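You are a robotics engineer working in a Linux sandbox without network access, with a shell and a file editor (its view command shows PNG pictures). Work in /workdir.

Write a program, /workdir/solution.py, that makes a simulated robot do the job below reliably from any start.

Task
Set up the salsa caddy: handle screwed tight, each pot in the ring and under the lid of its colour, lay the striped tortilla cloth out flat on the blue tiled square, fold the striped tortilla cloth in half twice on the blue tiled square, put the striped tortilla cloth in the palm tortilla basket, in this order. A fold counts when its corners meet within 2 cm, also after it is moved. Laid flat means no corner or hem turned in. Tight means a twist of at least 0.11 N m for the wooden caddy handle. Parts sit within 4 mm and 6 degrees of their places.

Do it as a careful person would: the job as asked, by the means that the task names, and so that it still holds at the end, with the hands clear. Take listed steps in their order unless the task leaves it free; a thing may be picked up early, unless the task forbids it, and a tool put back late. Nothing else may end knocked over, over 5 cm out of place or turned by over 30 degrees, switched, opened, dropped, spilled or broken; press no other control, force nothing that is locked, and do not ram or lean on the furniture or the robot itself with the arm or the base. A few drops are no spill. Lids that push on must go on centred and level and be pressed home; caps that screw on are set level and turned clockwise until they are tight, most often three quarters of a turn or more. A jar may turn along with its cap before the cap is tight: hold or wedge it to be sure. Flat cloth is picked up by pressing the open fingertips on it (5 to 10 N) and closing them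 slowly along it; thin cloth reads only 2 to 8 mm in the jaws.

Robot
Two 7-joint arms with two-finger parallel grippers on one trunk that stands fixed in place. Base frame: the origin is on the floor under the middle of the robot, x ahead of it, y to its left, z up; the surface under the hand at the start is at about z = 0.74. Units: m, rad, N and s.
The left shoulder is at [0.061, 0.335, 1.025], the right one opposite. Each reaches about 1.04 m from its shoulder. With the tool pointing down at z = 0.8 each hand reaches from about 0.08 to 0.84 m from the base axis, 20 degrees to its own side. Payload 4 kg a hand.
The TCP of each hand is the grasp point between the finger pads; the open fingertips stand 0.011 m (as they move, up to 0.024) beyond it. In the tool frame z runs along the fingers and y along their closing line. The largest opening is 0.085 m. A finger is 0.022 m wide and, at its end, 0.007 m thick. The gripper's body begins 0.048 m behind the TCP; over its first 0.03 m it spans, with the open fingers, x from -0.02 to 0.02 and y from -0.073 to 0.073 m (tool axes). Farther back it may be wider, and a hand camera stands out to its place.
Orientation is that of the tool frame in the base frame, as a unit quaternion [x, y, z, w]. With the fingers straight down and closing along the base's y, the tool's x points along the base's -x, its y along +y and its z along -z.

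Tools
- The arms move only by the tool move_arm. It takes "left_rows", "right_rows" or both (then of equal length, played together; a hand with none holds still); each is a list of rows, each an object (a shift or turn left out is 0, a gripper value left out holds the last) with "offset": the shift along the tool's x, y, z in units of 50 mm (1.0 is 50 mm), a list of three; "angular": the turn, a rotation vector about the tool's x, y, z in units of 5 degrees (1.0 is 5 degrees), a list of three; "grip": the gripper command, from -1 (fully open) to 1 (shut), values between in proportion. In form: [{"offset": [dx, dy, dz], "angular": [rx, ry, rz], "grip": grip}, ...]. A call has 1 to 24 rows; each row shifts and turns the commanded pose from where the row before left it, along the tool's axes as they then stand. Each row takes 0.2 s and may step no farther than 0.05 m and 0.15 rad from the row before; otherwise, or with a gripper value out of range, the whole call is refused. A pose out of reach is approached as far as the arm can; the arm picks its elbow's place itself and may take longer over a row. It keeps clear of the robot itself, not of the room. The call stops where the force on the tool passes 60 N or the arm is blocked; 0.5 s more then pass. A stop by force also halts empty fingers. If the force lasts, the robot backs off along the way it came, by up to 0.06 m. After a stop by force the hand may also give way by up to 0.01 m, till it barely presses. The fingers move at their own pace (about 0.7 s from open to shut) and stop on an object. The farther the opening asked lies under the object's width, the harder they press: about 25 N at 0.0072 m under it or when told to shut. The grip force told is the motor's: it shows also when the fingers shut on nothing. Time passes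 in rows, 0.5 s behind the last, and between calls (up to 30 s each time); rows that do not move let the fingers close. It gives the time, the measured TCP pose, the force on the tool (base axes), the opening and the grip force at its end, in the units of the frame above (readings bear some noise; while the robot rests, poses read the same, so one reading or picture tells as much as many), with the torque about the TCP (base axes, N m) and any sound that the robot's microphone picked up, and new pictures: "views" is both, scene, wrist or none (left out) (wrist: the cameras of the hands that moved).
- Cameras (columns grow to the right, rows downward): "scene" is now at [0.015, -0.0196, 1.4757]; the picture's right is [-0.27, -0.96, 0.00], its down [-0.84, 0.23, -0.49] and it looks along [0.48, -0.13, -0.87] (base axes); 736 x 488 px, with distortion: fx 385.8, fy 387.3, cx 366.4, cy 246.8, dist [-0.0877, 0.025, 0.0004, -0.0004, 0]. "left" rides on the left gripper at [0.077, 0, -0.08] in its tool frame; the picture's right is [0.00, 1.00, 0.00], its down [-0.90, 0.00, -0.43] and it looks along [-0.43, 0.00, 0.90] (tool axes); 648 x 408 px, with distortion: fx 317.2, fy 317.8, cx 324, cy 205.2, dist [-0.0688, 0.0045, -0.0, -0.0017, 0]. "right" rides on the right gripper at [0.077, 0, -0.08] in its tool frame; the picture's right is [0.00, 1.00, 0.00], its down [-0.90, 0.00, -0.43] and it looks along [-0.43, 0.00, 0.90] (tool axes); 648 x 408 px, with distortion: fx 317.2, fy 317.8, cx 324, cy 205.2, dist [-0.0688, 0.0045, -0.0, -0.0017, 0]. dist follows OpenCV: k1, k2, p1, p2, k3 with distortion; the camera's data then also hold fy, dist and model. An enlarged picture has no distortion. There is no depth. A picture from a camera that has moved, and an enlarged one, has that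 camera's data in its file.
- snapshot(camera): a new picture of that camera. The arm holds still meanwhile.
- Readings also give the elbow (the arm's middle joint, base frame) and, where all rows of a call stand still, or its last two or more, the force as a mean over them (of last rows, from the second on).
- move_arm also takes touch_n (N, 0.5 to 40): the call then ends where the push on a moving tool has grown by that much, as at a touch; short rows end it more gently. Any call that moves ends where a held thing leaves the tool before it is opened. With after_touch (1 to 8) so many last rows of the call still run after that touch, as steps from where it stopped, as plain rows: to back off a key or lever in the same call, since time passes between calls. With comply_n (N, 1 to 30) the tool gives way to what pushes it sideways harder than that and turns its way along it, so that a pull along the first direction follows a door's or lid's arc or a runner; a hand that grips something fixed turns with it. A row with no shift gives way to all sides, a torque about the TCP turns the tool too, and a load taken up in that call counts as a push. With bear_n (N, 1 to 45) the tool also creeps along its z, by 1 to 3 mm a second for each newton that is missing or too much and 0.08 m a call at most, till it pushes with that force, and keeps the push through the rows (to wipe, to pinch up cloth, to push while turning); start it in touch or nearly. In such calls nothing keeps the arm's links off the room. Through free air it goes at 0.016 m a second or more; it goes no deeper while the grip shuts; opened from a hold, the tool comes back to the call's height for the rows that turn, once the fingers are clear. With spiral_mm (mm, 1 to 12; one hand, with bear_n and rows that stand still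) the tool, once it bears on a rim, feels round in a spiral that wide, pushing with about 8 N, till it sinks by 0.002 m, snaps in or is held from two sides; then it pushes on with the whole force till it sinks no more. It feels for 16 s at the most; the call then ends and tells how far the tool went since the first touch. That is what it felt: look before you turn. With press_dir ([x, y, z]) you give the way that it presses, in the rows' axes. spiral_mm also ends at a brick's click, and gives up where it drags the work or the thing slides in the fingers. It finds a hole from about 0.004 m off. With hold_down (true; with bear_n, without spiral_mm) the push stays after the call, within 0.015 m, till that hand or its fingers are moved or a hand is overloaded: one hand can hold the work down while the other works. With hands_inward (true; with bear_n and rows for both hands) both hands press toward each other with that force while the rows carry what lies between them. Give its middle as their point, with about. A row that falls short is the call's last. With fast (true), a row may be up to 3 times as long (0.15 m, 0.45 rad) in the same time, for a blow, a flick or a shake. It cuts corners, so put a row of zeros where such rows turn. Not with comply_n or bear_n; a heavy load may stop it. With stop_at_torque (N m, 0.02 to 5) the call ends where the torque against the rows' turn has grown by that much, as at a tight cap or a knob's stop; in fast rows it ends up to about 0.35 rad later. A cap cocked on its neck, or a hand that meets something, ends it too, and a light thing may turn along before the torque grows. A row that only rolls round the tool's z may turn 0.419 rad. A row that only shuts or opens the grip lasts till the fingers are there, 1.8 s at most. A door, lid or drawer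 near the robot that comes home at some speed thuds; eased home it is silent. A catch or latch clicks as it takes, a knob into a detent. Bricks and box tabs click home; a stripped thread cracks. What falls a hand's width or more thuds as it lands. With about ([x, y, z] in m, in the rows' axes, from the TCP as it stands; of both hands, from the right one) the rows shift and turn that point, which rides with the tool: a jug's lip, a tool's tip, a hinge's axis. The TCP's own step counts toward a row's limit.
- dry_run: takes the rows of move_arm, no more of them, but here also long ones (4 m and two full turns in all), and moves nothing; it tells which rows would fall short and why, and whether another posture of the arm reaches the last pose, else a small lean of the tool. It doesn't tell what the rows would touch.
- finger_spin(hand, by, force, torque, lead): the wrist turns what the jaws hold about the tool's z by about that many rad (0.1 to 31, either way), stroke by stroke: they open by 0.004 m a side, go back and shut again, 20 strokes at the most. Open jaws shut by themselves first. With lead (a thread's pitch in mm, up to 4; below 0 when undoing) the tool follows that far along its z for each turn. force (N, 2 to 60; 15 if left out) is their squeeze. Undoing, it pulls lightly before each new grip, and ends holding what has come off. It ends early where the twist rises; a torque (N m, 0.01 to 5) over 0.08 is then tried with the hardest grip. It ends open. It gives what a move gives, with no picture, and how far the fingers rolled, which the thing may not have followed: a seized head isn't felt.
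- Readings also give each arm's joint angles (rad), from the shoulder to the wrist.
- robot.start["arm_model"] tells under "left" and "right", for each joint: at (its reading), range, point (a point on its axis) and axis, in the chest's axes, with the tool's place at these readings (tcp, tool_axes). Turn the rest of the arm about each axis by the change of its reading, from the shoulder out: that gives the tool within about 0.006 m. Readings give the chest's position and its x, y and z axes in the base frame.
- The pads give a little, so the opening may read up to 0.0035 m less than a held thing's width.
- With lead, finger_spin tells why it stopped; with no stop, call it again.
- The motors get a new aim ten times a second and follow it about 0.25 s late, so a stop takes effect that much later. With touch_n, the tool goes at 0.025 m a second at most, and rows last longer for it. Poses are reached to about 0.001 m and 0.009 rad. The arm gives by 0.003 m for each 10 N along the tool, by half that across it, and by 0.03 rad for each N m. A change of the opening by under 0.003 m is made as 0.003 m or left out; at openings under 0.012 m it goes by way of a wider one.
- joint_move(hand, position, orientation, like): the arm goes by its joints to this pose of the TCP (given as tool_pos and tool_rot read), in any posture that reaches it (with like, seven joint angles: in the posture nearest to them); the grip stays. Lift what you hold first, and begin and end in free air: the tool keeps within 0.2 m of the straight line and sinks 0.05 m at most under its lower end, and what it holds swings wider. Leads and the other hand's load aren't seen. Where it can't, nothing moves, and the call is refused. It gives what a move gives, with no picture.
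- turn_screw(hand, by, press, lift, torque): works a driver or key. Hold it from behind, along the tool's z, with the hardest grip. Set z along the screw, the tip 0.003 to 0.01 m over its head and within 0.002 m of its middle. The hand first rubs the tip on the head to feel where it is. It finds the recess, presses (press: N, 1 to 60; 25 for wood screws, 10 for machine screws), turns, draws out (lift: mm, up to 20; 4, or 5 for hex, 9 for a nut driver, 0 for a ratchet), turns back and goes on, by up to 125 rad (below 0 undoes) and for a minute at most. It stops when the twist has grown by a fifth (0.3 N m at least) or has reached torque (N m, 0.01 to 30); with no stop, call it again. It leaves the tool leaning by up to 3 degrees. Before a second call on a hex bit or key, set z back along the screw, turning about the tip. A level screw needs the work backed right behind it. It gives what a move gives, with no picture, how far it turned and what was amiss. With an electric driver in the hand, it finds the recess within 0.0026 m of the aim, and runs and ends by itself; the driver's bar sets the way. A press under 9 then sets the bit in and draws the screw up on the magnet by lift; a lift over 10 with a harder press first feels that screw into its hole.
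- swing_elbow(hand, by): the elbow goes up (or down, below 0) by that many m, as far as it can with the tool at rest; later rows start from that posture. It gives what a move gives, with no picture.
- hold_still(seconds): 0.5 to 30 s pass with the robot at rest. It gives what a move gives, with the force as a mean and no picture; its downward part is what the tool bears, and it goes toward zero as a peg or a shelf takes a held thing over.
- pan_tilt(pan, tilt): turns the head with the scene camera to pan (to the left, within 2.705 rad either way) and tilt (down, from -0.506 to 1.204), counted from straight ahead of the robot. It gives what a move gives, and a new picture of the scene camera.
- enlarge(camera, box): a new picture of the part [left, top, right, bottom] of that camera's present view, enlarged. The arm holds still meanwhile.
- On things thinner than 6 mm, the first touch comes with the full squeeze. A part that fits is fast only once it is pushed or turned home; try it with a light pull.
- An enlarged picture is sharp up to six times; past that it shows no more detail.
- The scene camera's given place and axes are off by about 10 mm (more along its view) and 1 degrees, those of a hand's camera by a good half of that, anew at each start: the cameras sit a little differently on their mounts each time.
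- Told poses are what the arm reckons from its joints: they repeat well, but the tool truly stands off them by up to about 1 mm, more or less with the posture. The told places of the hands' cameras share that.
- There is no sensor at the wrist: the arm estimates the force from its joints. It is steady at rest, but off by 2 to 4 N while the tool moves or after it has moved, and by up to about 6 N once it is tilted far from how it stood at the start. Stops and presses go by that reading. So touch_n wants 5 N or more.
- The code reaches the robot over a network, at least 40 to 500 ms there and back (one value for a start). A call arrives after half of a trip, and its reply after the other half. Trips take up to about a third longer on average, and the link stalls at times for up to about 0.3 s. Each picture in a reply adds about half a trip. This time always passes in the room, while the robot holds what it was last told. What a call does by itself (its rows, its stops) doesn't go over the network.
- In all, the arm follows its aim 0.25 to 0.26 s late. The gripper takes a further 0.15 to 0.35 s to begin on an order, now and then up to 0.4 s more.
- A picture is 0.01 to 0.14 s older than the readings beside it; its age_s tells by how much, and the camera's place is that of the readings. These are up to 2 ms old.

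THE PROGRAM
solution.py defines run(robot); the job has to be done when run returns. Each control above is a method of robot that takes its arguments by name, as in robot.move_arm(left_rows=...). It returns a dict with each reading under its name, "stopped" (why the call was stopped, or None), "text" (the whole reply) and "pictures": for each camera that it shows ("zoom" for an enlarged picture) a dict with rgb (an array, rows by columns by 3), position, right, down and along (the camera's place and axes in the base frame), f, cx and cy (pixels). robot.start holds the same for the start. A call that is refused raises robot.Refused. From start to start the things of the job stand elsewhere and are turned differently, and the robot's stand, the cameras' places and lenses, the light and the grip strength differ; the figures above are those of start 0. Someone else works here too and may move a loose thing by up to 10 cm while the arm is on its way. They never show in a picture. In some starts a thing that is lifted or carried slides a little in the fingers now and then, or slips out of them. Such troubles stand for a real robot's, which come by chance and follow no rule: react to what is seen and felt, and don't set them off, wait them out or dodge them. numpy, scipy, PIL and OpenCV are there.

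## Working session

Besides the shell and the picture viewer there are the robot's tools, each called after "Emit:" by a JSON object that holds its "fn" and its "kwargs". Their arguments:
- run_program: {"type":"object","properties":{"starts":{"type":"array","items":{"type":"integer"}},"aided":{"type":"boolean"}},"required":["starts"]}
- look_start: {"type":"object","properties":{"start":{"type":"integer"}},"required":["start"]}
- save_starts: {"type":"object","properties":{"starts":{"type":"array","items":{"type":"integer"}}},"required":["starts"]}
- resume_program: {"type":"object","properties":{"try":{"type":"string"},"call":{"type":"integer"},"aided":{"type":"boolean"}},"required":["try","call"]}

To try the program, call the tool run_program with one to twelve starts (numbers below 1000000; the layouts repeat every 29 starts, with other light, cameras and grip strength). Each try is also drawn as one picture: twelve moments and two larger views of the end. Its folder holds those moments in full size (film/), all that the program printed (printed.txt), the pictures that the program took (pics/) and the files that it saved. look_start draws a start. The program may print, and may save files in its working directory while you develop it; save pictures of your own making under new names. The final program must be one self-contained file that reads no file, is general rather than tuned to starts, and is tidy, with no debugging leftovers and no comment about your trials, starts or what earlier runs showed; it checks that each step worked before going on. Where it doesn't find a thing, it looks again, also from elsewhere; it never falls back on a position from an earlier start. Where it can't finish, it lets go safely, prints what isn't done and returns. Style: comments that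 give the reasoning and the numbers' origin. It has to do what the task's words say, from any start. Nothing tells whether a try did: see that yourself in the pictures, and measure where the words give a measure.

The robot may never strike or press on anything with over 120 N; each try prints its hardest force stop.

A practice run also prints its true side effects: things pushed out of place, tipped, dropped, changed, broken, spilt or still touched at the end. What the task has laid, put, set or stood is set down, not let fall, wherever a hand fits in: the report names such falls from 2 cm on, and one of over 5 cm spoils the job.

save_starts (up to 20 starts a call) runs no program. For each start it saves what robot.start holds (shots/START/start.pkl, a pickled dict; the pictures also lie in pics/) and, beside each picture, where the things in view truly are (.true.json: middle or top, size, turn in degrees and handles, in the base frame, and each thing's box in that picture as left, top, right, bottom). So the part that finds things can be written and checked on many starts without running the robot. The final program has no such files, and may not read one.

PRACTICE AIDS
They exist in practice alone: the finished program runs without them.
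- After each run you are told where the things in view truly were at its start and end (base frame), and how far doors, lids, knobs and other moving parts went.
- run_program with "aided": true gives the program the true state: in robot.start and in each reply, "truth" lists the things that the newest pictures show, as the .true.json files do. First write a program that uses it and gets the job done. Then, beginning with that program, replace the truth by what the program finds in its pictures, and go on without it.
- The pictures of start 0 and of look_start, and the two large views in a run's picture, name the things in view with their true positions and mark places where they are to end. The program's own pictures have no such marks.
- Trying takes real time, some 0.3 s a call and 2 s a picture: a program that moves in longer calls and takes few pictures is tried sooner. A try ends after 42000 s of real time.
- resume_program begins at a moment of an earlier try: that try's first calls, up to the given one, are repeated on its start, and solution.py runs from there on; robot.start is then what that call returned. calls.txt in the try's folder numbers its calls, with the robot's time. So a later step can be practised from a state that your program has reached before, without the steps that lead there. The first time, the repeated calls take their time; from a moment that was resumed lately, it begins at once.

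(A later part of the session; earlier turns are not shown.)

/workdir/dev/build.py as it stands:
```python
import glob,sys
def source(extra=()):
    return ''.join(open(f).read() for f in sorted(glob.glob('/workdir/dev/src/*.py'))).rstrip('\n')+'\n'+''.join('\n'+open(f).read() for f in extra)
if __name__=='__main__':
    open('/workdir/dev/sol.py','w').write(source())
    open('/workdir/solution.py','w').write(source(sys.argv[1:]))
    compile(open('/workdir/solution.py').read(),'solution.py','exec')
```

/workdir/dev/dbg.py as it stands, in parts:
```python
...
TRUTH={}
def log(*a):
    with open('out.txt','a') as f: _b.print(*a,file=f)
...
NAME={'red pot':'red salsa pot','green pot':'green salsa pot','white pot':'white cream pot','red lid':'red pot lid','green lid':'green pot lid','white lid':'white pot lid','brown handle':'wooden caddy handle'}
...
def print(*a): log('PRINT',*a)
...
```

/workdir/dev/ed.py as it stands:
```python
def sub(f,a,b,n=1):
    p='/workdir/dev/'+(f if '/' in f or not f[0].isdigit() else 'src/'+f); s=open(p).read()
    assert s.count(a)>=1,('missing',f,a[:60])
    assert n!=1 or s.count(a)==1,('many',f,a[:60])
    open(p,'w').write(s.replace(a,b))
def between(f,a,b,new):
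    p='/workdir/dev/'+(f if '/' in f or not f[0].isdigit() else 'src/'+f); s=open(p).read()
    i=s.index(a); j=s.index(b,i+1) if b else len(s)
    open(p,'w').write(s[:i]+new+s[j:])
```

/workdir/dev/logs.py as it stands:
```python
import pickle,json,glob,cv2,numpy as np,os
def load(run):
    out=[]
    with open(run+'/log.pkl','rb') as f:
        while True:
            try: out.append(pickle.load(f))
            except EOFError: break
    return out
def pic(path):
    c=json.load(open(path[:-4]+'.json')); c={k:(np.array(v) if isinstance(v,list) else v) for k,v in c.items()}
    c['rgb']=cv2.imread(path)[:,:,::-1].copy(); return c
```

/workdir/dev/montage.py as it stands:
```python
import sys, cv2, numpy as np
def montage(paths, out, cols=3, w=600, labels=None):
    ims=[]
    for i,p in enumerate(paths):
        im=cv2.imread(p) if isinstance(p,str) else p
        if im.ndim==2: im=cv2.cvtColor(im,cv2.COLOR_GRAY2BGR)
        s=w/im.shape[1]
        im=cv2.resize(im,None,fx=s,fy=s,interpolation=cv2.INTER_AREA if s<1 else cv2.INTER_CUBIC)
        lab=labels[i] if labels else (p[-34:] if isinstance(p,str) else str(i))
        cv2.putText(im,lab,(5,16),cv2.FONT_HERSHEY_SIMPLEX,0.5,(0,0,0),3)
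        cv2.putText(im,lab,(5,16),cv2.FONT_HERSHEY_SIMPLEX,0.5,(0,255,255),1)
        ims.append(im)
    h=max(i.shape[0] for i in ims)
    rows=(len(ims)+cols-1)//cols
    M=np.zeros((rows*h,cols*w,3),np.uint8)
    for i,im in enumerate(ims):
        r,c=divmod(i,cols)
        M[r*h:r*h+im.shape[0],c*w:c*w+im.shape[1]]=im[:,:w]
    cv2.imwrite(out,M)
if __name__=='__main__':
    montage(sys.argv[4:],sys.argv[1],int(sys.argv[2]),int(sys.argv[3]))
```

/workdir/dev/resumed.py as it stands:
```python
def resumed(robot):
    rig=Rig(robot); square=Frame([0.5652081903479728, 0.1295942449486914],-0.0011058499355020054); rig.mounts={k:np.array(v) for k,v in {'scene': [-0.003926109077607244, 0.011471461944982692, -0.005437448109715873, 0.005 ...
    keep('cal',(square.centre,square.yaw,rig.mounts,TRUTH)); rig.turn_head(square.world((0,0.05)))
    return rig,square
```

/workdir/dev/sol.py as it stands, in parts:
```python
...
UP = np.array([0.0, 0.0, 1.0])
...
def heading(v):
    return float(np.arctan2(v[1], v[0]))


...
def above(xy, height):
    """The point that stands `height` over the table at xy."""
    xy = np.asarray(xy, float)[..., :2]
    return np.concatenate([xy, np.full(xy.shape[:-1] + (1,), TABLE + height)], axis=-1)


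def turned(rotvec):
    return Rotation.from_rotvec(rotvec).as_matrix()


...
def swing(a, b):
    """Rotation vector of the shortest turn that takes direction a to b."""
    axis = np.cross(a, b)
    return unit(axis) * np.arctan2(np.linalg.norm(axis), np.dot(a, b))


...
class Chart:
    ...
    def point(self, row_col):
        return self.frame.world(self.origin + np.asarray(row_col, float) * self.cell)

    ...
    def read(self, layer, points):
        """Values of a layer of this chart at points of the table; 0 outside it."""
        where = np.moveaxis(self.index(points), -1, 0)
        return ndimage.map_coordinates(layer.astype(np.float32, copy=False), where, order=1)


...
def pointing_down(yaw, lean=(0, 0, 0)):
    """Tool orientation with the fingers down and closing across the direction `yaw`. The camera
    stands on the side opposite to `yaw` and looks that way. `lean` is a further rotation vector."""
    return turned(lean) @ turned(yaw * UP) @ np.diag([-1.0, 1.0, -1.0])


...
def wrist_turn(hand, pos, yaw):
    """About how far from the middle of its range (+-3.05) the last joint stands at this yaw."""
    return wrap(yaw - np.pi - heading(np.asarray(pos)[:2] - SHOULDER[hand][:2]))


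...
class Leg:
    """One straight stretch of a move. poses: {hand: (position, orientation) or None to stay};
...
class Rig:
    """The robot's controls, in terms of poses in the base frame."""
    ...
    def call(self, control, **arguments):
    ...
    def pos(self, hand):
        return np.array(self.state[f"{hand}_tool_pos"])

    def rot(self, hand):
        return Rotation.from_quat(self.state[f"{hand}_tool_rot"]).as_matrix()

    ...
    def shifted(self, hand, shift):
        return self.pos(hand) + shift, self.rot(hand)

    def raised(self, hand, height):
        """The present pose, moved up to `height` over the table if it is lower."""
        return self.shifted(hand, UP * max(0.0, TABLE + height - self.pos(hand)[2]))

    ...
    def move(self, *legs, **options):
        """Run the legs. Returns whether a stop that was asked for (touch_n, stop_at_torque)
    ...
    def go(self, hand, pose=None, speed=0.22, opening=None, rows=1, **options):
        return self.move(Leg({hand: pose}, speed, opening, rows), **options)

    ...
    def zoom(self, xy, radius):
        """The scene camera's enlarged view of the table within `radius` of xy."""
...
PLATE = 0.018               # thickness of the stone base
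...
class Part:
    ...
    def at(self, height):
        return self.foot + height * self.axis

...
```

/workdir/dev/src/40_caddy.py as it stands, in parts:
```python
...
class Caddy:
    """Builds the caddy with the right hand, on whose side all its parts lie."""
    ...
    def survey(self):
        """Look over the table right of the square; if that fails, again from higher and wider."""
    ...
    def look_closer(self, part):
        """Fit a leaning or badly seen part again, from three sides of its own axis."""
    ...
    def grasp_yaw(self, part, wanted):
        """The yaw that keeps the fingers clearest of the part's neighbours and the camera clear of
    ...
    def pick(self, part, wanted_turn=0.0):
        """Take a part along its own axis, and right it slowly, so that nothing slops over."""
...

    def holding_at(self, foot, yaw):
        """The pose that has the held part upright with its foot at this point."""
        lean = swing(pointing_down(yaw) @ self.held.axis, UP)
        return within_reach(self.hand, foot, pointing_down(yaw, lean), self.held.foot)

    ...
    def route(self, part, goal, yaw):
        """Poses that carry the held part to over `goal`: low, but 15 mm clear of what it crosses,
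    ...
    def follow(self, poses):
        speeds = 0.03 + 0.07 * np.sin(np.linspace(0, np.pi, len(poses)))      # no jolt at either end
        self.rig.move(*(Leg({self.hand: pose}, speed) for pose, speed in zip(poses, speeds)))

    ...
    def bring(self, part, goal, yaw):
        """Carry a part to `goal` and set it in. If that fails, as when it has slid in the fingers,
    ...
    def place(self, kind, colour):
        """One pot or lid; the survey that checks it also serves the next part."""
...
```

Emit:
{"fn": "resume_program", "kwargs": {"try": "028_start85", "call": 153, "aided": true}}

```text
start 85: the program ran to its end; ended at 464 s after 10 calls; force stops 0; side effects: none; picture: runs/036_start85/film.png
truly, at the start (base frame, m): stone caddy base middle [0.68, -0.072, 0.756], turned 96.0 degrees; red salsa pot middle [0.515, -0.111, 0.769], turned -90.0 degrees; red pot lid middle [0.42, -0.361, 0.763], turned -171.0 degrees; green salsa pot middle [0.515, -0.189, 0.769], turned -90.0 degrees; green pot lid middle [0.435, -0.267, 0.763], turned -90.0 degrees; white cream pot middle [0.566, -0.276, 0.766], turned 142.0 degrees; white pot lid middle [0.424, -0.057, 0.759], turned -80.0 degrees; wooden caddy handle middle [0.505, -0.345, 0.81], turned -90.0 degrees; striped tortilla cloth middle [0.807, 0.51, 0.759], its own corners [[0.893, 0.436, 0.745], [0.862, 0.518, 0.741], [0.799, 0.525, 0.777], [0.853, 0.456, 0.788]], 20% lying open; blue tiled square top [0.565, 0.13, 0.74], turned 90.0 degrees; tortilla basket top [0.497, 0.453, 0.745], turned -94.0 degrees; purple prep board middle [0.475, -0.225, 0.744], turned -90.0 degrees; palm tortilla basket middle [0.497, 0.453, 0.76], turned -94.0 degrees; caddy leaflet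 middle [0.929, -0.037, 0.873], turned -94.0 degrees
truly, at the end (base frame, m): stone caddy base middle [0.681, -0.117, 0.756], turned 96.0 degrees; red salsa pot middle [0.618, -0.123, 0.779], turned -40.0 degrees; red pot lid middle [0.42, -0.361, 0.763], turned -171.0 degrees; green salsa pot middle [0.718, -0.169, 0.779], turned -93.0 degrees; green pot lid middle [0.435, -0.267, 0.763], turned -90.0 degrees; white cream pot middle [0.593, -0.275, 0.761], turned 137.0 degrees; white pot lid middle [0.424, -0.057, 0.759], turned -80.0 degrees; wooden caddy handle middle [0.681, -0.117, 0.82], turned -60.0 degrees; striped tortilla cloth middle [0.807, 0.51, 0.759], its own corners [[0.893, 0.436, 0.745], [0.862, 0.518, 0.741], [0.799, 0.525, 0.777], [0.853, 0.456, 0.788]], 20% lying open; blue tiled square top [0.565, 0.13, 0.74], turned 90.0 degrees; tortilla basket top [0.497, 0.453, 0.745], turned -94.0 degrees; purple prep board middle [0.475, -0.225, 0.744], turned -90.0 degrees; palm tortilla basket middle [0.497, 0.453, 0.76], turned -94.0 degrees; caddy leaflet middle [0.929, -0.037, 0.873], turned -94.0 degrees
```

```bash
cd /workdir/runs && cut -c1-150 036_start85/out.txt
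```

```text
  #1 hold_still t=446.9 real=8 {'seconds': 1}  
  #2 move_arm t=449.1 real=11  r[2] p=[0.5719, -0.2761, 0.7896] F=[0.0, -1.4, -0.7] Mz=-0.14 o=0.0569 g=20.4 q7=0.717 e=[0.413, -0.3341, 1.254]  
  #3 move_arm t=451.7 real=15  r[8] p=[0.602, -0.2763, 0.7888] F=[-1.1, -1.4, -1.7] Mz=-0.19 o=0.0569 g=19.9 q7=0.735 e=[0.428, -0.3309, 1.229]  
  #4 move_arm t=453.1 real=17  r[2] p=[0.6021, -0.2762, 0.7845] F=[-1.0, -0.5, 1.1] Mz=-0.23 o=0.0569 g=19.3 q7=0.735 e=[0.4289, -0.331, 1.227]  
  #5 enlarge right
  #6 move_arm t=456.5 real=46  r[5] p=[0.6014, -0.2764, 0.7833] F=[0.1, -0.6, 0.5] Mz=-0.2 o=0.0752 g=0.1 q7=0.735 e=[0.4289, -0.331, 1.227]  
  #7 enlarge right
  #8 hold_still t=460.2 real=49 {'seconds': 2}  
  #9 hold_still t=463.1 real=52 {'seconds': 2}  
  #10 enlarge right
```

```bash
cd /workdir/dev && cat > t.py <<'E'
from ed import *
sub('40_caddy.py','''    def holding_at(self, foot, yaw):
        """The pose that has the held part upright with its foot at this point."""
        lean = swing(pointing_down(yaw) @ self.held.axis, UP)''','''    def holding_at(self, foot, yaw, axis=UP):
        """The pose that has the held part along an axis, with its foot at this point."""
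        lean = swing(pointing_down(yaw) @ self.held.axis, axis)''')
E
python3 t.py; cat > y6.py <<'E'
def run(robot):
    rig,sq=resumed(robot); h='right'
    z=lambda:rig.call('enlarge',camera=h,box=[174,108,474,408])
    try:
        c=Caddy(rig,sq)
        rig.go(h,opening=.072); rig.go(h,rig.shifted(h,-.05*rig.rot(h)[:,2]),.06); rig.go(h,rig.raised(h,.2))
        L=c.survey(); pot,lid=L.loose['pot','white'],L.loose['lid','white']
        c.look_closer(pot); yaw=c.grasp_yaw(pot,0.); goal=pot.at(.036)
        c.pick(lid,wrist_turn(h,goal,yaw)); c.follow(c.route(lid,pot.at(.06),yaw))
        rig.go(h,c.holding_at(pot.at(.056),yaw,pot.axis),.04); z()
        log('touch',rig.go(h,c.holding_at(pot.at(.0355),yaw,pot.axis),.012,touch_n=5)); z()
        rig.go(h,opening=.036); rig.go(h,rig.shifted(h,.04*pot.axis),.05); z()
        log('POT',TRUTH['white cream pot'],TRUTH['white pot lid'])
        del L.loose['lid','white']; c.look_closer=lambda p:None
        goal=above(L.rings['white'],PLATE); yaw=heading(L.stud-goal); turn=wrist_turn(h,goal,yaw)
        c.bring(pot,goal,yaw-turn+np.clip(turn,-2.7,2.7)); z()
        del c.look_closer
        c.lidded.add('white'); c.layout=None; c.push_home=c.lower
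        for colour in ('red','green'): c.place('lid',colour)
    except Exception: log(_tb.format_exc())
    for n in ['stone caddy base',*NAME.values()]: log('END',n,TRUTH[n]['centre'],TRUTH[n]['tilt'],TRUTH[n]['foot_top_z'])
E
python3 build.py dbg.py resumed.py y6.py
```

```text
(no output)
```

Emit:
{"fn": "resume_program", "kwargs": {"try": "028_start85", "call": 153, "aided": true}}

```text
start 85: the program ran to its end; ended at 715 s after 129 calls; force stops 0; side effects: spilled 6 ml or g; something was spilt; picture: runs/037_start85/film.png
truly, at the start (base frame, m): stone caddy base middle [0.68, -0.072, 0.756], turned 96.0 degrees; red salsa pot middle [0.515, -0.111, 0.769], turned -90.0 degrees; red pot lid middle [0.42, -0.361, 0.763], turned -171.0 degrees; green salsa pot middle [0.515, -0.189, 0.769], turned -90.0 degrees; green pot lid middle [0.435, -0.267, 0.763], turned -90.0 degrees; white cream pot middle [0.566, -0.276, 0.766], turned 142.0 degrees; white pot lid middle [0.424, -0.057, 0.759], turned -80.0 degrees; wooden caddy handle middle [0.505, -0.345, 0.81], turned -90.0 degrees; striped tortilla cloth middle [0.807, 0.51, 0.759], its own corners [[0.893, 0.436, 0.745], [0.862, 0.518, 0.741], [0.799, 0.525, 0.777], [0.853, 0.456, 0.788]], 20% lying open; blue tiled square top [0.565, 0.13, 0.74], turned 90.0 degrees; tortilla basket top [0.497, 0.453, 0.745], turned -94.0 degrees; purple prep board middle [0.475, -0.225, 0.744], turned -90.0 degrees; palm tortilla basket middle [0.497, 0.453, 0.76], turned -94.0 degrees; caddy leaflet middle [0.929, -0.037, 0.873], turned -94.0 degrees
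truly, at the end (base frame, m): stone caddy base middle [0.681, -0.117, 0.756], turned 96.0 degrees; red salsa pot middle [0.618, -0.123, 0.779], turned -40.0 degrees; red pot lid middle [0.618, -0.124, 0.809], turned -118.0 degrees; green salsa pot middle [0.718, -0.169, 0.779], turned -93.0 degrees; green pot lid middle [0.435, -0.267, 0.763], turned -90.0 degrees; white cream pot middle [0.507, -0.216, 0.769], turned -173.0 degrees; white pot lid middle [0.707, -0.058, 0.778], turned -98.0 degrees; wooden caddy handle middle [0.681, -0.117, 0.82], turned -60.0 degrees; striped tortilla cloth middle [0.807, 0.51, 0.759], its own corners [[0.893, 0.436, 0.745], [0.862, 0.518, 0.741], [0.799, 0.525, 0.777], [0.853, 0.456, 0.788]], 20% lying open; blue tiled square top [0.565, 0.13, 0.74], turned 90.0 degrees; tortilla basket top [0.497, 0.453, 0.745], turned -94.0 degrees; palm tortilla basket middle [0.497, 0.453, 0.76], turned -94.0 degrees; caddy leaflet middle [0.929, -0.037, 0.873], turned -94.0 degrees; purple prep board middle [0.475, -0.225, 0.744], turned -90.0 degrees
```

```bash
cd /workdir/runs && grep -v snapshot 037_start85/out.txt | sed -n '11,200p' | cut -c1-130 | sed 's/ Mz=.* o=/ o=/; s/ q7=.*//'
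```

```text
NOTE layout stud [-0.1 -0.7] red pot s0.94 t1/0 e[ 0.2 -0.8 -0.4] | green pot s0.91 t1/0 e[-0.5 -0.7 -0.7] | 0.82 H 0.65 loose rl0
  #17 move_arm t=478.0 real=42  r[6] p=[0.6176, -0.2755, 0.9674] F=[1.1, 1.1, 1.3] o=0.0851 g=0.1
  #19 move_arm t=481.1 real=45  r[3] p=[0.5325, -0.2285, 0.9553] F=[1.0, -0.3, -0.8] o=0.0851 g=0.0
  #21 move_arm t=483.5 real=47  r[3] p=[0.5316, -0.3233, 0.9553] F=[-0.2, 0.5, -0.3] o=0.0851 g=0.0
NOTE closer white pot s0.99 t18/18 e[-0.3 -1.1 -0. ] white pot s0.98 t18/18 e[-0.6 -1.  -0.4]
  #23 move_arm t=486.9 real=51  r[7] p=[0.4268, -0.0352, 0.9611] F=[3.0, -1.1, 0.5] o=0.0851 g=0.1
  #25 move_arm t=489.4 real=53  r[3] p=[0.3452, 0.0106, 0.9521] F=[-1.7, 1.4, 1.2] o=0.0851 g=0.1
  #27 move_arm t=491.7 real=56  r[3] p=[0.3453, -0.0813, 0.9507] F=[0.0, 1.2, 0.3] o=0.0851 g=0.0
NOTE closer white lid s0.97 t10/13 e[ 0.8 -0.4  0.9] white lid s1.00 t9/13 e[ 0.2 -0.5  2. ]
  #29 move_arm t=493.7 real=58  r[1] p=[0.3465, -0.0814, 0.9801] F=[0.8, -0.3, -0.8] o=0.0851 g=0.1
  #30 joint_move t=499.4 real=63 {'hand': 'right'} r[0] p=[0.4604, -0.4, 1.05] F=[0.4, 0.9, -2.0] o=0.0851 g=0.1
  #31 move_arm t=503.0 real=66  r[12] p=[0.4226, -0.0452, 0.8317] F=[-0.1, 1.3, -2.3] o=0.0851 g=0.1
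NOTE stands white lid s0.97 t9/13 e[ 0.2 -0.5  2. ] 1.0 0.0005
  #33 move_arm t=506.4 real=69  r[4] p=[0.4249, -0.0507, 0.8057] F=[-0.4, 0.4, 0.2] o=0.0364 g=0.1
  #34 move_arm t=508.4 real=71 {'touch_n': 8} r[5] p=[0.4244, -0.0527, 0.7857] F=[1.1, -0.4, -0.8] o=0.0364 g=0.1
  #35 move_arm t=510.6 real=73  r[4] p=[0.4243, -0.0525, 0.786] F=[1.1, -0.3, -0.7] o=0.0176 g=19.6
  #36 move_arm t=513.8 real=77  r[11] p=[0.4242, -0.0596, 0.8069] F=[0.1, -0.9, -0.7] o=0.0176 g=19.6
  #37 move_arm t=519.6 real=87  r[24] p=[0.5398, -0.2627, 0.8495] F=[-0.2, -0.6, -1.9] o=0.0176 g=19.9
  #38 move_arm t=522.0 real=90  r[7] p=[0.5789, -0.2776, 0.8498] F=[0.3, 1.0, -0.7] o=0.0176 g=19.9
  #39 move_arm t=525.8 real=95  r[13] p=[0.5895, -0.2766, 0.8374] F=[-1.4, -0.8, -0.2] o=0.0176 g=19.3
  #40 enlarge right
  #41 move_arm t=529.6 real=142 {'touch_n': 5} r[9] p=[0.5857, -0.2763, 0.8207] F=[1.0, -1.4, -1.0] o=0.0176 g=20.2
touch True
  #42 enlarge right
  #43 move_arm t=531.9 real=173  r[1] p=[0.5862, -0.2761, 0.8214] F=[1.2, -1.4, 0.1] o=0.0364 g=0.1
  #44 move_arm t=533.7 real=183  r[4] p=[0.5978, -0.2766, 0.8598] F=[-2.0, -0.8, -0.1] o=0.0364 g=0.1
  #45 enlarge right
POT {'name': 'white cream pot', 'centre': [0.567, -0.276, 0.766], 'size': [0.057, 0.056, 0.042], 'yaw': 142.0, 'tilt': 18, 'foot_t
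  #46 move_arm t=538.4 real=189  r[10] p=[0.5867, -0.2769, 0.8268] F=[-1.4, -1.3, -1.3] o=0.0851 g=0.1
NOTE stands white pot s0.99 t18/18 e[-0.6 -1.  -0.4] 0.392 0.0009
  #48 move_arm t=541.4 real=198  r[4] p=[0.5786, -0.2774, 0.8026] F=[0.1, -2.2, -0.8] o=0.0724 g=0.1
  #49 move_arm t=543.2 real=222 {'touch_n': 8} r[4] p=[0.5728, -0.2769, 0.7831] F=[0.2, 0.2, -1.3] o=0.0724 g=0.0
  #50 move_arm t=546.0 real=257  r[4] p=[0.5727, -0.2765, 0.784] F=[-0.6, 0.0, 1.3] o=0.0583 g=19.5
  #51 move_arm t=551.5 real=461  r[19] p=[0.5599, -0.2766, 0.8048] F=[1.5, 0.2, -0.8] o=0.0583 g=20.0
  #52 move_arm t=558.0 real=642  r[24] p=[0.6095, -0.0281, 0.828] F=[0.8, -0.2, -1.8] o=0.0583 g=19.9
  #53 move_arm t=561.5 real=665  r[12] p=[0.7067, -0.0591, 0.8279] F=[-0.2, 0.8, 0.7] o=0.0583 g=19.6
NOTE base 21 21
  #55 move_arm t=563.7 real=674  r[2] p=[0.7074, -0.0581, 0.8161] F=[0.1, -0.3, -0.2] o=0.0583 g=20.0
  #56 move_arm t=566.3 real=686 {'touch_n': 6} r[8] p=[0.7071, -0.0592, 0.7934] F=[0.6, -0.2, 2.4] o=0.0583 g=19.7
NOTE seat white pot (0, 0) -0.005
  #57 move_arm t=567.9 real=694  r[1] p=[0.7067, -0.0593, 0.7932] F=[0.7, 0.2, 0.1] o=0.072 g=0.0
  #58 move_arm t=571.2 real=708  r[7] p=[0.7068, -0.06, 0.9379] F=[-1.0, 1.1, 1.5] o=0.072 g=0.0
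  #59 enlarge right
  #60 move_arm t=575.6 real=725  r[9] p=[0.4312, 0.0296, 0.9741] F=[-0.4, -0.4, 0.1] o=0.0848 g=0.1
  #62 move_arm t=579.1 real=739  r[5] p=[0.4087, -0.1699, 0.9746] F=[0.6, 2.3, 0.4] o=0.0848 g=0.1
  #64 move_arm t=581.8 real=746  r[5] p=[0.4293, -0.3707, 0.9731] F=[1.2, 0.1, -0.7] o=0.0848 g=0.0
  #66 move_arm t=584.6 real=755  r[5] p=[0.6296, -0.3083, 0.9729] F=[0.4, 1.3, 0.9] o=0.0848 g=0.0
  #68 move_arm t=588.0 real=766  r[4] p=[0.5401, -0.1718, 0.9738] F=[0.1, 1.9, -0.4] o=0.0848 g=0.1
  #70 move_arm t=591.4 real=776  r[4] p=[0.6297, -0.0311, 0.973] F=[0.5, 1.3, -0.7] o=0.0848 g=0.0
  #72 move_arm t=599.3 real=792  r[5] p=[0.6163, 0.1331, 1.0596] F=[0.5, -0.2, 0.4] o=0.0848 g=0.0
  #74 move_arm t=602.1 real=799  r[5] p=[0.41, 0.1294, 1.064] F=[1.0, 0.8, 1.1] o=0.0848 g=0.0
  #76 move_arm t=605.6 real=806  r[5] p=[0.461, -0.069, 1.0615] F=[-1.4, 0.8, 2.3] o=0.0848 g=0.0
  #78 move_arm t=608.4 real=811  r[5] p=[0.3901, -0.2712, 1.0641] F=[1.6, 1.4, 1.3] o=0.0848 g=0.0
  #80 move_arm t=611.4 real=816  r[5] p=[0.4603, -0.4699, 1.0646] F=[-1.2, 0.1, 2.3] o=0.0848 g=0.0
  #82 move_arm t=614.1 real=822  r[5] p=[0.6503, -0.42, 1.0634] F=[0.2, 0.7, 2.0] o=0.0848 g=0.0
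  #84 move_arm t=617.4 real=829  r[4] p=[0.6704, -0.2526, 1.0659] F=[0.7, 1.4, 1.0] o=0.0848 g=0.0
  #86 move_arm t=619.9 real=834  r[4] p=[0.6503, -0.0911, 1.0632] F=[0.1, -2.8, -0.2] o=0.0848 g=0.0
NOTE layout stud [ 0.3 -0.2] red pot s0.90 t1/0 e[ 0.4 -0.8 -0.3] | green pot s0.91 t0/0 e[ 0.2 -0.8 -0.8] | 0.75 H 0.56 loose rl0
  #88 joint_move t=632.2 real=862 {'hand': 'right'} r[0] p=[0.4597, -0.3998, 1.0502] F=[0.6, -0.1, 1.0] o=0.0848 g=0.1 q7
  #89 move_arm t=637.2 real=877  r[20] p=[0.421, -0.36, 0.8322] F=[0.4, 1.7, 0.7] o=0.0848 g=0.1
NOTE stands red lid s0.95 t1/0 e[ 0.6  0.2 -0.5] 1.0 0.0003
  #91 move_arm t=640.8 real=884  r[4] p=[0.4221, -0.3601, 0.8072] F=[0.2, 1.6, 0.5] o=0.0356 g=0.0
  #92 move_arm t=642.6 real=886 {'touch_n': 8} r[4] p=[0.421, -0.3611, 0.7877] F=[1.6, -1.1, 2.1] o=0.0356 g=0.0
  #93 move_arm t=644.8 real=889  r[4] p=[0.421, -0.3613, 0.788] F=[1.5, -0.7, 2.7] o=0.018 g=19.6
  #94 move_arm t=646.6 real=892  r[4] p=[0.4209, -0.3612, 0.8076] F=[-0.5, 0.8, -0.9] o=0.018 g=19.7
  #95 move_arm t=652.4 real=900  r[24] p=[0.5192, -0.1761, 0.8514] F=[-0.5, 0.9, -1.1] o=0.018 g=19.4
  #96 move_arm t=656.1 real=905  r[13] p=[0.619, -0.1243, 0.8564] F=[-0.4, -0.2, -0.5] o=0.018 g=19.6
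NOTE base 22 25
  #98 move_arm t=658.1 real=908  r[1] p=[0.619, -0.1237, 0.8529] F=[0.5, 0.0, 0.2] o=0.018 g=19.7
  #99 move_arm t=661.2 real=927 {'touch_n': 6} r[9] p=[0.6184, -0.1245, 0.8339] F=[1.5, 0.9, 0.7] o=0.018 g=19.9
NOTE seat red lid (0, 0) -0.0006
  #100 move_arm t=662.8 real=949  r[1] p=[0.6182, -0.1234, 0.8337] F=[1.4, 1.2, -0.3] o=0.0356 g=0.1
  #101 move_arm t=665.0 real=978  r[6] p=[0.6175, -0.1237, 0.941] F=[-0.3, -1.0, -1.0] o=0.0356 g=0.1
  #102 move_arm t=671.1 real=1009  r[24] p=[0.4303, 0.0302, 0.9727] F=[0.6, 0.2, 0.4] o=0.0848 g=0.0
  #104 move_arm t=673.8 real=1026  r[5] p=[0.4096, -0.1718, 0.9722] F=[0.0, 0.6, 0.5] o=0.0848 g=0.1
  #106 move_arm t=676.5 real=1045  r[5] p=[0.4302, -0.37, 0.9738] F=[0.2, 0.0, 0.0] o=0.0848 g=0.0
  #108 move_arm t=679.4 real=1064  r[5] p=[0.6308, -0.3095, 0.9721] F=[0.6, 0.2, 0.3] o=0.0848 g=0.0
  #110 move_arm t=681.9 real=1078  r[4] p=[0.5397, -0.1696, 0.9743] F=[1.9, 1.2, -0.1] o=0.0848 g=0.2
  #112 move_arm t=685.1 real=1095  r[4] p=[0.6308, -0.0327, 0.9729] F=[0.2, 0.5, 0.8] o=0.0848 g=0.0
  #114 move_arm t=692.1 real=1137  r[5] p=[0.6175, 0.1342, 1.0593] F=[0.5, 2.9, 0.9] o=0.0848 g=0.1
  #116 move_arm t=695.7 real=1159  r[5] p=[0.4107, 0.1304, 1.063] F=[-0.6, 1.0, 1.2] o=0.0848 g=0.1
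  #118 move_arm t=699.2 real=1179  r[5] p=[0.4592, -0.07, 1.0635] F=[0.6, 0.3, 1.1] o=0.0848 g=0.1
  #120 move_arm t=702.0 real=1195  r[5] p=[0.3902, -0.2715, 1.0638] F=[0.7, 0.6, 1.2] o=0.0848 g=0.1
  #122 move_arm t=704.9 real=1211  r[5] p=[0.4608, -0.47, 1.0655] F=[-0.8, 0.3, 1.2] o=0.0848 g=0.0
  #124 move_arm t=708.4 real=1229  r[5] p=[0.649, -0.421, 1.0645] F=[-0.6, 1.9, 0.9] o=0.0848 g=0.0
  #126 move_arm t=711.1 real=1242  r[4] p=[0.6701, -0.2497, 1.0635] F=[0.8, 2.5, -0.8] o=0.0848 g=0.0
  #128 move_arm t=714.4 real=1260  r[4] p=[0.6512, -0.0924, 1.0629] F=[-0.1, 1.3, 0.4] o=0.0848 g=0.0
Traceback (most recent call last):
  File "solution.py", line 1814, in run
    for colour in ('red','green'): c.place('lid',colour)
                                   ~~~~~~~^^^^^^^^^^^^^^
  File "solution.py", line 1005, in place
    if (kind, colour) in self.survey().loose:
                         ~~~~~~~~~~~^^
  File "solution.py", line 768, in survey
    self.layout = Layout(views, Chart(self.square, (-0.26, 0.34), (-0.68, 0.12), 0.0025), self.lidded)
                  ~~~~~~^^^^^^^^^^^^^^^^^^^^^^^^^^^^^^^^^^^^^^^^^^^^^^^^^^^^^^^^^^^^^^^^^^^^^^^^^^^^^^
  File "solution.py", line 1778, in _dlay
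    _lay(self,*a); t=TRUTH.get('stone caddy base')
    ~~~~^^^^^^^^^
  File "solution.py", line 698, in __init__
    raise Trouble(f"the {colour} {later} was not seen")
<run_path>.Trouble: the white lid was not seen

END stone caddy base [0.681, -0.117, 0.756] 0 [0.74, 0.772]
END red salsa pot [0.618, -0.123, 0.779] 0 [0.758, 0.8]
END green salsa pot [0.718, -0.169, 0.779] 0 [0.758, 0.8]
END white cream pot [0.507, -0.216, 0.769] 0 [0.748, 0.79]
END red pot lid [0.618, -0.124, 0.809] 0 [0.794, 0.824]
END green pot lid [0.435, -0.267, 0.763] 0 [0.748, 0.778]
END white pot lid [0.707, -0.058, 0.778] 0 [0.763, 0.793]
END wooden caddy handle [0.681, -0.117, 0.82] 0 [0.758, 0.882]
```

```bash
cd /workdir/dev && python3 - <<'E'
import pickle
def L(run):
    o={}
    with open(f'/workdir/runs/{run}/log.pkl','rb') as f:
        while True:
            try: k,name,r=pickle.load(f)
            except EOFError: return o
            o[k]=r
a=L('035_start85')
for k in (23,24,25): print(k,[l for l in a[k]['text'].split('\n') if not l.startswith(('left','chest','head'))])
for k in (22,28,34,36):
    print(k,[(t['name'],t['centre'],t['tilt']) for t in a[k].get('truth') or [] if t['name'].startswith('red')])
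for run in ('030','031','032','033','034'):
    a=L(run+'_start85')
    print(run,[(k,t['centre'],t['tilt']) for k in a for t in a[k].get('truth') or [] if t['name']=='red pot lid'])
E
grep -B1 -A9 "NOTE stands red lid" ../runs/028_start85/out.txt | head -12 | cut -c1-140; ls ../runs/032_start85 ../runs/032_start85/pics
```

```text
23 ['clock: 545.1', 'right_tool_pos: [0.6181, -0.1232, 0.8519]', 'right_tool_rot: [0.044, 0.999, 0.0, 0.003]', 'right_ft_force: [0.9, 1.2, -1.6]', 'right_moment: [-0.12, 0.24, -0.32]', 'right_opening: 0.0173', 'right_finger_force: 18.4', 'right_joint angles: [0.339, 0.843, -0.031, 1.203, 0.03, 1.091, 2.679]', 'right_elbow: [0.358, -0.2311, 1.3051]', "right joints allow a turn about the tool's z of: [6.283, -0.873]"]
24 ['clock: 546.4', 'right_tool_pos: [0.6179, -0.123, 0.8362]', 'right_tool_rot: [0.045, 0.999, 0.0, 0.004]', 'right_ft_force: [-2.4, -0.5, 11.8]', 'right_moment: [-0.12, 0.19, -0.24]', 'right_opening: 0.0176', 'right_finger_force: 19.0', 'right_joint angles: [0.337, 0.86, -0.035, 1.222, 0.035, 1.052, 2.676]', 'right_elbow: [0.3631, -0.2301, 1.2989]', "right joints allow a turn about the tool's z of: [6.283, -0.873]"]
25 ['clock: 548.7', 'right_tool_pos: [0.6177, -0.1232, 0.8362]', 'right_tool_rot: [0.045, 0.999, 0.001, 0.003]', 'right_ft_force: [0.2, 0.4, 0.0]', 'right_mean force: [0.14, 0.43, 0.17]', 'right_moment: [-0.09, 0.12, -0.25]', 'right_opening: 0.0356', 'right_finger_force: 0.1', 'right_joint angles: [0.335, 0.86, -0.038, 1.223, 0.035, 1.052, 2.676]', 'right_elbow: [0.3631, -0.2301, 1.2989]', "right joints allow a turn about the tool's z of: [6.283, -0.873]"]
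22 [('red salsa pot', [0.618, -0.123, 0.779], 0), ('red pot lid', [0.618, -0.124, 0.826], 0)]
28 [('red salsa pot', [0.618, -0.123, 0.779], 0), ('red pot lid', [0.617, -0.123, 0.809], 0)]
34 [('red salsa pot', [0.618, -0.123, 0.779], 0), ('red pot lid', [0.617, -0.123, 0.809], 0)]
36 [('red salsa pot', [0.618, -0.123, 0.779], 0), ('red pot lid', [0.617, -0.123, 0.809], 0)]
030 []
031 []
032 []
033 []
034 []
  #176 snapshot right
NOTE stands red lid s0.99 t1/0 e[ 0.8 -0.2 -0.5] 1.0 0.0003
  #177 move_arm t=503.9 real=624  r[4] p=[0.4218, -0.3617, 0.8081] F=[1.2, 0.8, 0.1] Mz=-0.16 o=0.0364 g=0.1 q7=2.135 e=[0.266, -0.366, 1.38
  #178 move_arm t=505.9 real=626 {'touch_n': 8} r[5] p=[0.4213, -0.3607, 0.7868] F=[-0.7, 0.4, 0.1] Mz=-0.28 o=0.0364 g=0.1 q7=2.119 e=[0.28
  #179 move_arm t=514.7 real=637  r[4] p=[0.4205, -0.3601, 0.787] F=[-0.7, -0.5, -1.0] Mz=-0.14 o=0.018 g=19.2 q7=2.117 e=[0.283, -0.365, 1.
  #180 snapshot right
NOTE held red lid s0.00 t0/0 e[ 0.1 -1.2 -0.5] red lid s0.69 t2/0 e[ 0.9 -0.4 -1. ]
  #181 move_arm t=517.2 real=641  r[4] p=[0.4207, -0.3604, 0.8077] F=[-0.1, 1.5, -1.6] Mz=-0.17 o=0.018 g=18.6 q7=2.119 e=[0.265, -0.3649, 1
  #182 move_arm t=523.0 real=649  r[24] p=[0.5365, -0.1601, 0.8544] F=[0.0, -0.4, 0.3] Mz=-0.18 o=0.018 g=18.9 q7=2.278 e=[0.3181, -0.285, 1
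  #183 move_arm t=526.3 real=653  r[11] p=[0.6164, -0.1236, 0.8547] F=[-0.8, 0.1, -1.1] Mz=-0.06 o=0.018 g=19.1 q7=2.527 e=[0.3719, -0.2709,
  #184 snapshot right
--
../runs/032_start85:
calls.txt
film
film.png
log.pkl
out.txt
pics
printed.txt
solution.py

../runs/032_start85/pics:
223_zoom.json
223_zoom.png
225_zoom.json
225_zoom.png
227_zoom.json
227_zoom.png
229_zoom.json
229_zoom.png
231_zoom.json
231_zoom.png
```

```bash
cd /workdir/dev && python3 - <<'E'
from common import *
ims=[];L=[]
for r in ('031','032','036'):
    for p in sorted(glob.glob(f'/workdir/runs/{r}_start85/pics/*.png'))[:5]: ims.append(cv2.imread(p)); L.append(r+' '+p[-12:-4])
for p in sorted(glob.glob(f'/workdir/runs/037_start85/pics/*zoom.png'))[1:3]: ims.append(cv2.imread(p)); L.append('037 '+p[-12:-4])
montage(ims,'../view/a.png',5,310,L)
E
```

```text
(no output)
```

View /workdir/view/a.png

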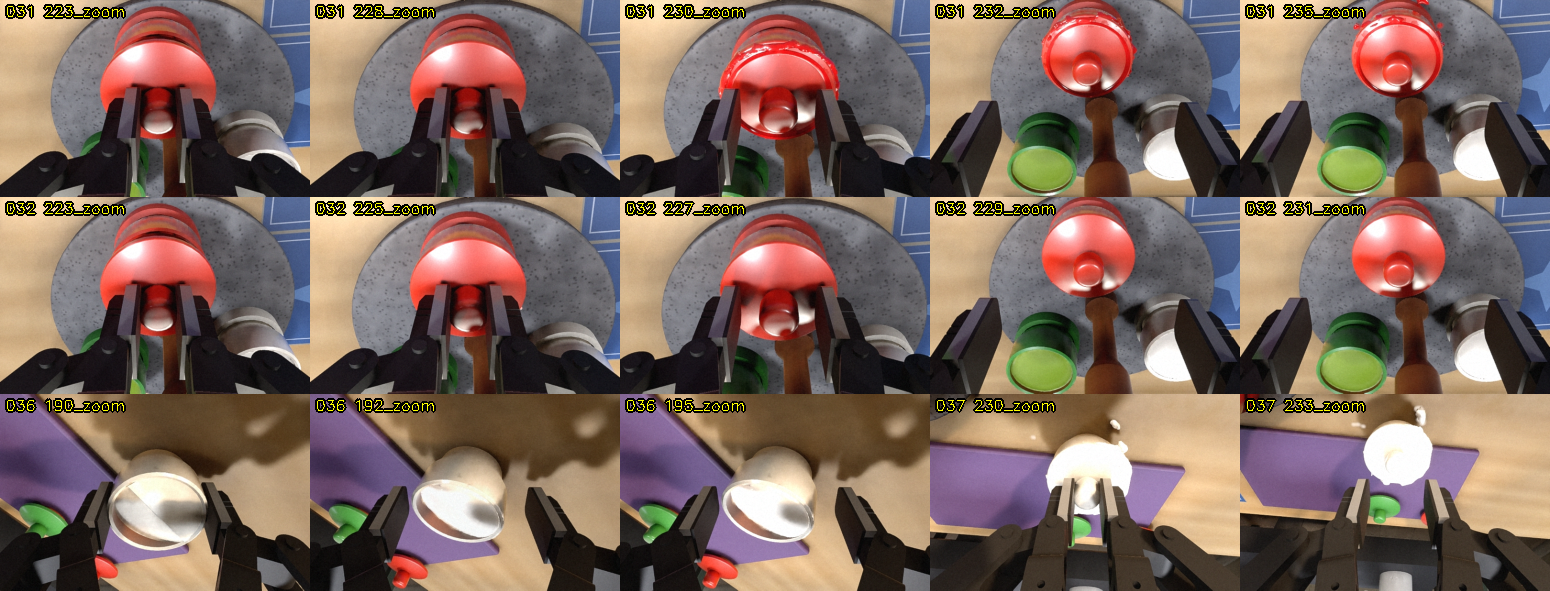

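```bash
cd /workdir/dev && cat > y4.py <<'E'
TILT=.14
def run(robot):
    rig=Rig(robot); h='right'
    z=lambda:rig.call('enlarge',camera=h,box=[204,140,444,360])
    rot=rig.rot(h); seat=np.append(rig.pos(h)[:2],.8332); out=rot[:,0]
    H=seat+.0285*out+(0.8-seat[2])*UP
    def pose(t,dz):
        R=turned(t*np.cross(UP,out)); return H+R@(seat-H)+dz*UP,R@rot
    rig.go(h,pose(TILT,.012),.05); z()
    rig.move(Leg({h:pose(TILT,-.0005)},.015),Leg({h:pose(0,-.0005)},.05),Leg({h:pose(0,-.004)},.015),touch_n=8)
    z(); rig.go(h,opening=.036); z()
    rig.go(h,rig.shifted(h,.04*UP),.05,opening=.08); z(); rig.call('hold_still',seconds=5); z()
E
python3 build.py dbg.py y4.py; cat > zz.py <<'E'
from common import *
ims=[];L=[]
for r in sys.argv[1:]:
    run=glob.glob(f'/workdir/runs/{r}_*')[0]
    print(*[l[:125] for l in open(run+'/out.txt').read().split('\n') if 'move_arm' in l or 'hold' in l or 'Err' in l],sep='\n')
    for p in sorted(glob.glob(run+'/pics/*zoom.png'))[:5]: ims.append(cv2.imread(p)); L.append(r+' '+p[-12:-4])
montage(ims,'../view/a.png',5,280,L)
E
```

```text
(no output)
```

Emit:
{"fn": "resume_program", "kwargs": {"try": "028_start85", "call": 185}}

```text
start 85: the program ran to its end; ended at 548 s after 10 calls; force stops 0; side effects: spilled 4 ml or g; something was spilt; picture: runs/038_start85/film.png
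truly, at the start (base frame, m): stone caddy base middle [0.68, -0.072, 0.756], turned 96.0 degrees; red salsa pot middle [0.515, -0.111, 0.769], turned -90.0 degrees; red pot lid middle [0.42, -0.361, 0.763], turned -171.0 degrees; green salsa pot middle [0.515, -0.189, 0.769], turned -90.0 degrees; green pot lid middle [0.435, -0.267, 0.763], turned -90.0 degrees; white cream pot middle [0.566, -0.276, 0.766], turned 142.0 degrees; white pot lid middle [0.424, -0.057, 0.759], turned -80.0 degrees; wooden caddy handle middle [0.505, -0.345, 0.81], turned -90.0 degrees; striped tortilla cloth middle [0.807, 0.51, 0.759], its own corners [[0.893, 0.436, 0.745], [0.862, 0.518, 0.741], [0.799, 0.525, 0.777], [0.853, 0.456, 0.788]], 20% lying open; blue tiled square top [0.565, 0.13, 0.74], turned 90.0 degrees; tortilla basket top [0.497, 0.453, 0.745], turned -94.0 degrees; purple prep board middle [0.475, -0.225, 0.744], turned -90.0 degrees; palm tortilla basket middle [0.497, 0.453, 0.76], turned -94.0 degrees; caddy leaflet middle [0.929, -0.037, 0.873], turned -94.0 degrees
truly, at the end (base frame, m): stone caddy base middle [0.681, -0.117, 0.756], turned 96.0 degrees; red salsa pot middle [0.618, -0.123, 0.779], turned -40.0 degrees; red pot lid middle [0.617, -0.123, 0.809], turned -118.0 degrees; green salsa pot middle [0.718, -0.169, 0.779], turned -93.0 degrees; green pot lid middle [0.435, -0.267, 0.763], turned -90.0 degrees; white cream pot middle [0.707, -0.058, 0.779], turned 158.0 degrees; white pot lid middle [0.424, -0.057, 0.759], turned -80.0 degrees; wooden caddy handle middle [0.681, -0.117, 0.82], turned -60.0 degrees; striped tortilla cloth middle [0.807, 0.51, 0.759], its own corners [[0.893, 0.436, 0.745], [0.862, 0.518, 0.741], [0.799,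 0.525, 0.777], [0.853, 0.456, 0.788]], 20% lying open; blue tiled square top [0.565, 0.13, 0.74], turned 90.0 degrees; tortilla basket top [0.497, 0.453, 0.745], turned -94.0 degrees; purple prep board middle [0.475, -0.225, 0.744], turned -90.0 degrees; palm tortilla basket middle [0.497, 0.453, 0.76], turned -94.0 degrees; caddy leaflet middle [0.929, -0.037, 0.873], turned -94.0 degrees
```

```bash
cd /workdir/dev && python3 zz.py 038
```

```text
  #1 move_arm t=530.4 real=6  r[5] p=[0.6117, -0.1237, 0.8495] F=[2.0, 0.3, 0.2] Mz=-0.28 o=0.018 g=19.5 q7=2.429 e=[0.3471, 
  #3 move_arm t=534.5 real=28 {'touch_n': 8} r[12] p=[0.6177, -0.1229, 0.8328] F=[-1.7, 0.0, 7.1] Mz=-0.1 o=0.018 g=19.1 q7=2
  #5 move_arm t=537.3 real=81  r[1] p=[0.6177, -0.1228, 0.8328] F=[0.1, 0.8, 0.7] Mz=-0.17 o=0.0364 g=0.0 q7=2.512 e=[0.3789,
  #7 move_arm t=540.1 real=128  r[5] p=[0.6172, -0.1232, 0.869] F=[-0.5, 0.8, -0.1] Mz=-0.08 o=0.0805 g=0.1 q7=2.52 e=[0.3679
  #9 hold_still t=546.8 real=193 {'seconds': 5}  
```

View /workdir/view/a.png

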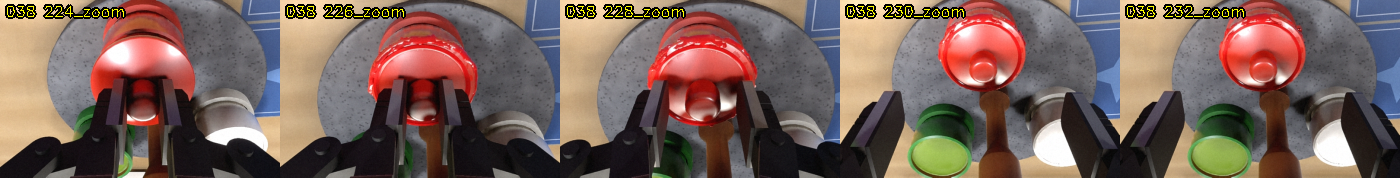

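```bash
cd /workdir/dev && cat > y4.py <<'E'
def run(robot):
    rig=Rig(robot); h='right'
    z=lambda:rig.call('enlarge',camera=h,box=[204,140,444,360])
    rot=rig.rot(h); seat=np.append(rig.pos(h)[:2],.8332); out=rot[:,0]
    H=seat+.0285*out+(0.8-seat[2])*UP
    def pose(t,dz,du=0):
        R=turned(t*np.cross(UP,out)); return H+R@(seat-H)+dz*UP+du*out,R@rot
    rig.go(h,pose(.14,.012),.05)
    rig.go(h,pose(.14,0.),.02); log('  hold tilted'); z()
    rig.go(h,pose(.07,0.),.02); log('  hold half'); z()
    rig.go(h,pose(0,.01),.05); rig.go(h,pose(0,.0035),.02); log('  hold wiggle')
    rig.move(*[Leg({h:pose(0,.0035,d)},.1) for d in (.004,-.004,.004,0)]); z()
    rig.call('hold_still',seconds=2)
    rig.move(*[Leg({h:pose(0,.0035,d)},.1) for d in (.004,-.004,0)],Leg({h:pose(0,-.002)},.03))
    z(); rig.go(h,opening=.036)
    rig.go(h,rig.shifted(h,.04*UP),.05,opening=.08); z()
E
python3 build.py dbg.py y4.py
```

```text
(no output)
```

Emit:
{"fn": "resume_program", "kwargs": {"try": "028_start85", "call": 185}}

```text
start 85: the program ran to its end; ended at 551 s after 15 calls; force stops 0; side effects: spilled 3 ml or g; something was spilt; picture: runs/039_start85/film.png
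truly, at the start (base frame, m): stone caddy base middle [0.68, -0.072, 0.756], turned 96.0 degrees; red salsa pot middle [0.515, -0.111, 0.769], turned -90.0 degrees; red pot lid middle [0.42, -0.361, 0.763], turned -171.0 degrees; green salsa pot middle [0.515, -0.189, 0.769], turned -90.0 degrees; green pot lid middle [0.435, -0.267, 0.763], turned -90.0 degrees; white cream pot middle [0.566, -0.276, 0.766], turned 142.0 degrees; white pot lid middle [0.424, -0.057, 0.759], turned -80.0 degrees; wooden caddy handle middle [0.505, -0.345, 0.81], turned -90.0 degrees; striped tortilla cloth middle [0.807, 0.51, 0.759], its own corners [[0.893, 0.436, 0.745], [0.862, 0.518, 0.741], [0.799, 0.525, 0.777], [0.853, 0.456, 0.788]], 20% lying open; blue tiled square top [0.565, 0.13, 0.74], turned 90.0 degrees; tortilla basket top [0.497, 0.453, 0.745], turned -94.0 degrees; purple prep board middle [0.475, -0.225, 0.744], turned -90.0 degrees; palm tortilla basket middle [0.497, 0.453, 0.76], turned -94.0 degrees; caddy leaflet middle [0.929, -0.037, 0.873], turned -94.0 degrees
truly, at the end (base frame, m): stone caddy base middle [0.681, -0.117, 0.756], turned 96.0 degrees; red salsa pot middle [0.617, -0.124, 0.779], turned -41.0 degrees; red pot lid middle [0.616, -0.123, 0.809], turned -118.0 degrees; green salsa pot middle [0.718, -0.169, 0.779], turned -93.0 degrees; green pot lid middle [0.435, -0.267, 0.763], turned -90.0 degrees; white cream pot middle [0.707, -0.058, 0.779], turned 158.0 degrees; white pot lid middle [0.424, -0.057, 0.759], turned -80.0 degrees; wooden caddy handle middle [0.681, -0.117, 0.82], turned -60.0 degrees; striped tortilla cloth middle [0.807, 0.51, 0.759], its own corners [[0.893, 0.436, 0.745], [0.862, 0.518, 0.741], [0.799,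 0.525, 0.777], [0.853, 0.456, 0.788]], 20% lying open; blue tiled square top [0.565, 0.13, 0.74], turned 90.0 degrees; tortilla basket top [0.497, 0.453, 0.745], turned -94.0 degrees; purple prep board middle [0.475, -0.225, 0.744], turned -90.0 degrees; palm tortilla basket middle [0.497, 0.453, 0.76], turned -94.0 degrees; caddy leaflet middle [0.929, -0.037, 0.873], turned -94.0 degrees
```

```bash
cd /workdir/dev && python3 zz.py 039
```

```text
  #1 move_arm t=530.4 real=3  r[5] p=[0.6117, -0.1237, 0.8495] F=[2.0, 0.3, 0.2] Mz=-0.28 o=0.018 g=19.5 q7=2.429 e=[0.3471, 
  #2 move_arm t=532.1 real=6  r[4] p=[0.6121, -0.1232, 0.8368] F=[0.6, -2.1, -0.1] Mz=-0.02 o=0.018 g=19.5 q7=2.417 e=[0.351,
  hold tilted
  #4 move_arm t=535.1 real=13  r[6] p=[0.6141, -0.1233, 0.8349] F=[-1.3, 0.5, 0.2] Mz=-0.29 o=0.018 g=18.7 q7=2.47 e=[0.364, 
  hold half
  #6 move_arm t=537.4 real=18  r[3] p=[0.6174, -0.1234, 0.8427] F=[0.9, 0.9, -1.8] Mz=-0.28 o=0.018 g=18.6 q7=2.522 e=[0.379,
  #7 move_arm t=538.8 real=19  r[2] p=[0.6165, -0.1233, 0.8375] F=[3.2, -1.0, -2.3] Mz=-0.15 o=0.018 g=18.9 q7=2.515 e=[0.377
  hold wiggle
  #8 move_arm t=540.6 real=22  r[4] p=[0.6172, -0.1243, 0.8364] F=[-0.6, 1.8, -0.7] Mz=-0.2 o=0.018 g=18.8 q7=2.517 e=[0.3791
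  #10 hold_still t=544.3 real=27 {'seconds': 2}  
  #11 move_arm t=546.1 real=33  r[4] p=[0.6169, -0.1231, 0.8329] F=[2.3, -0.7, 2.0] Mz=-0.13 o=0.018 g=19.1 q7=2.525 e=[0.378
  #13 move_arm t=548.5 real=42  r[1] p=[0.6161, -0.1235, 0.8309] F=[1.6, 0.1, 0.5] Mz=-0.2 o=0.0364 g=0.1 q7=2.524 e=[0.378, 
  #14 move_arm t=550.5 real=44  r[5] p=[0.6163, -0.123, 0.8716] F=[0.3, -0.3, -1.7] Mz=-0.11 o=0.0799 g=0.0 q7=2.532 e=[0.366
```

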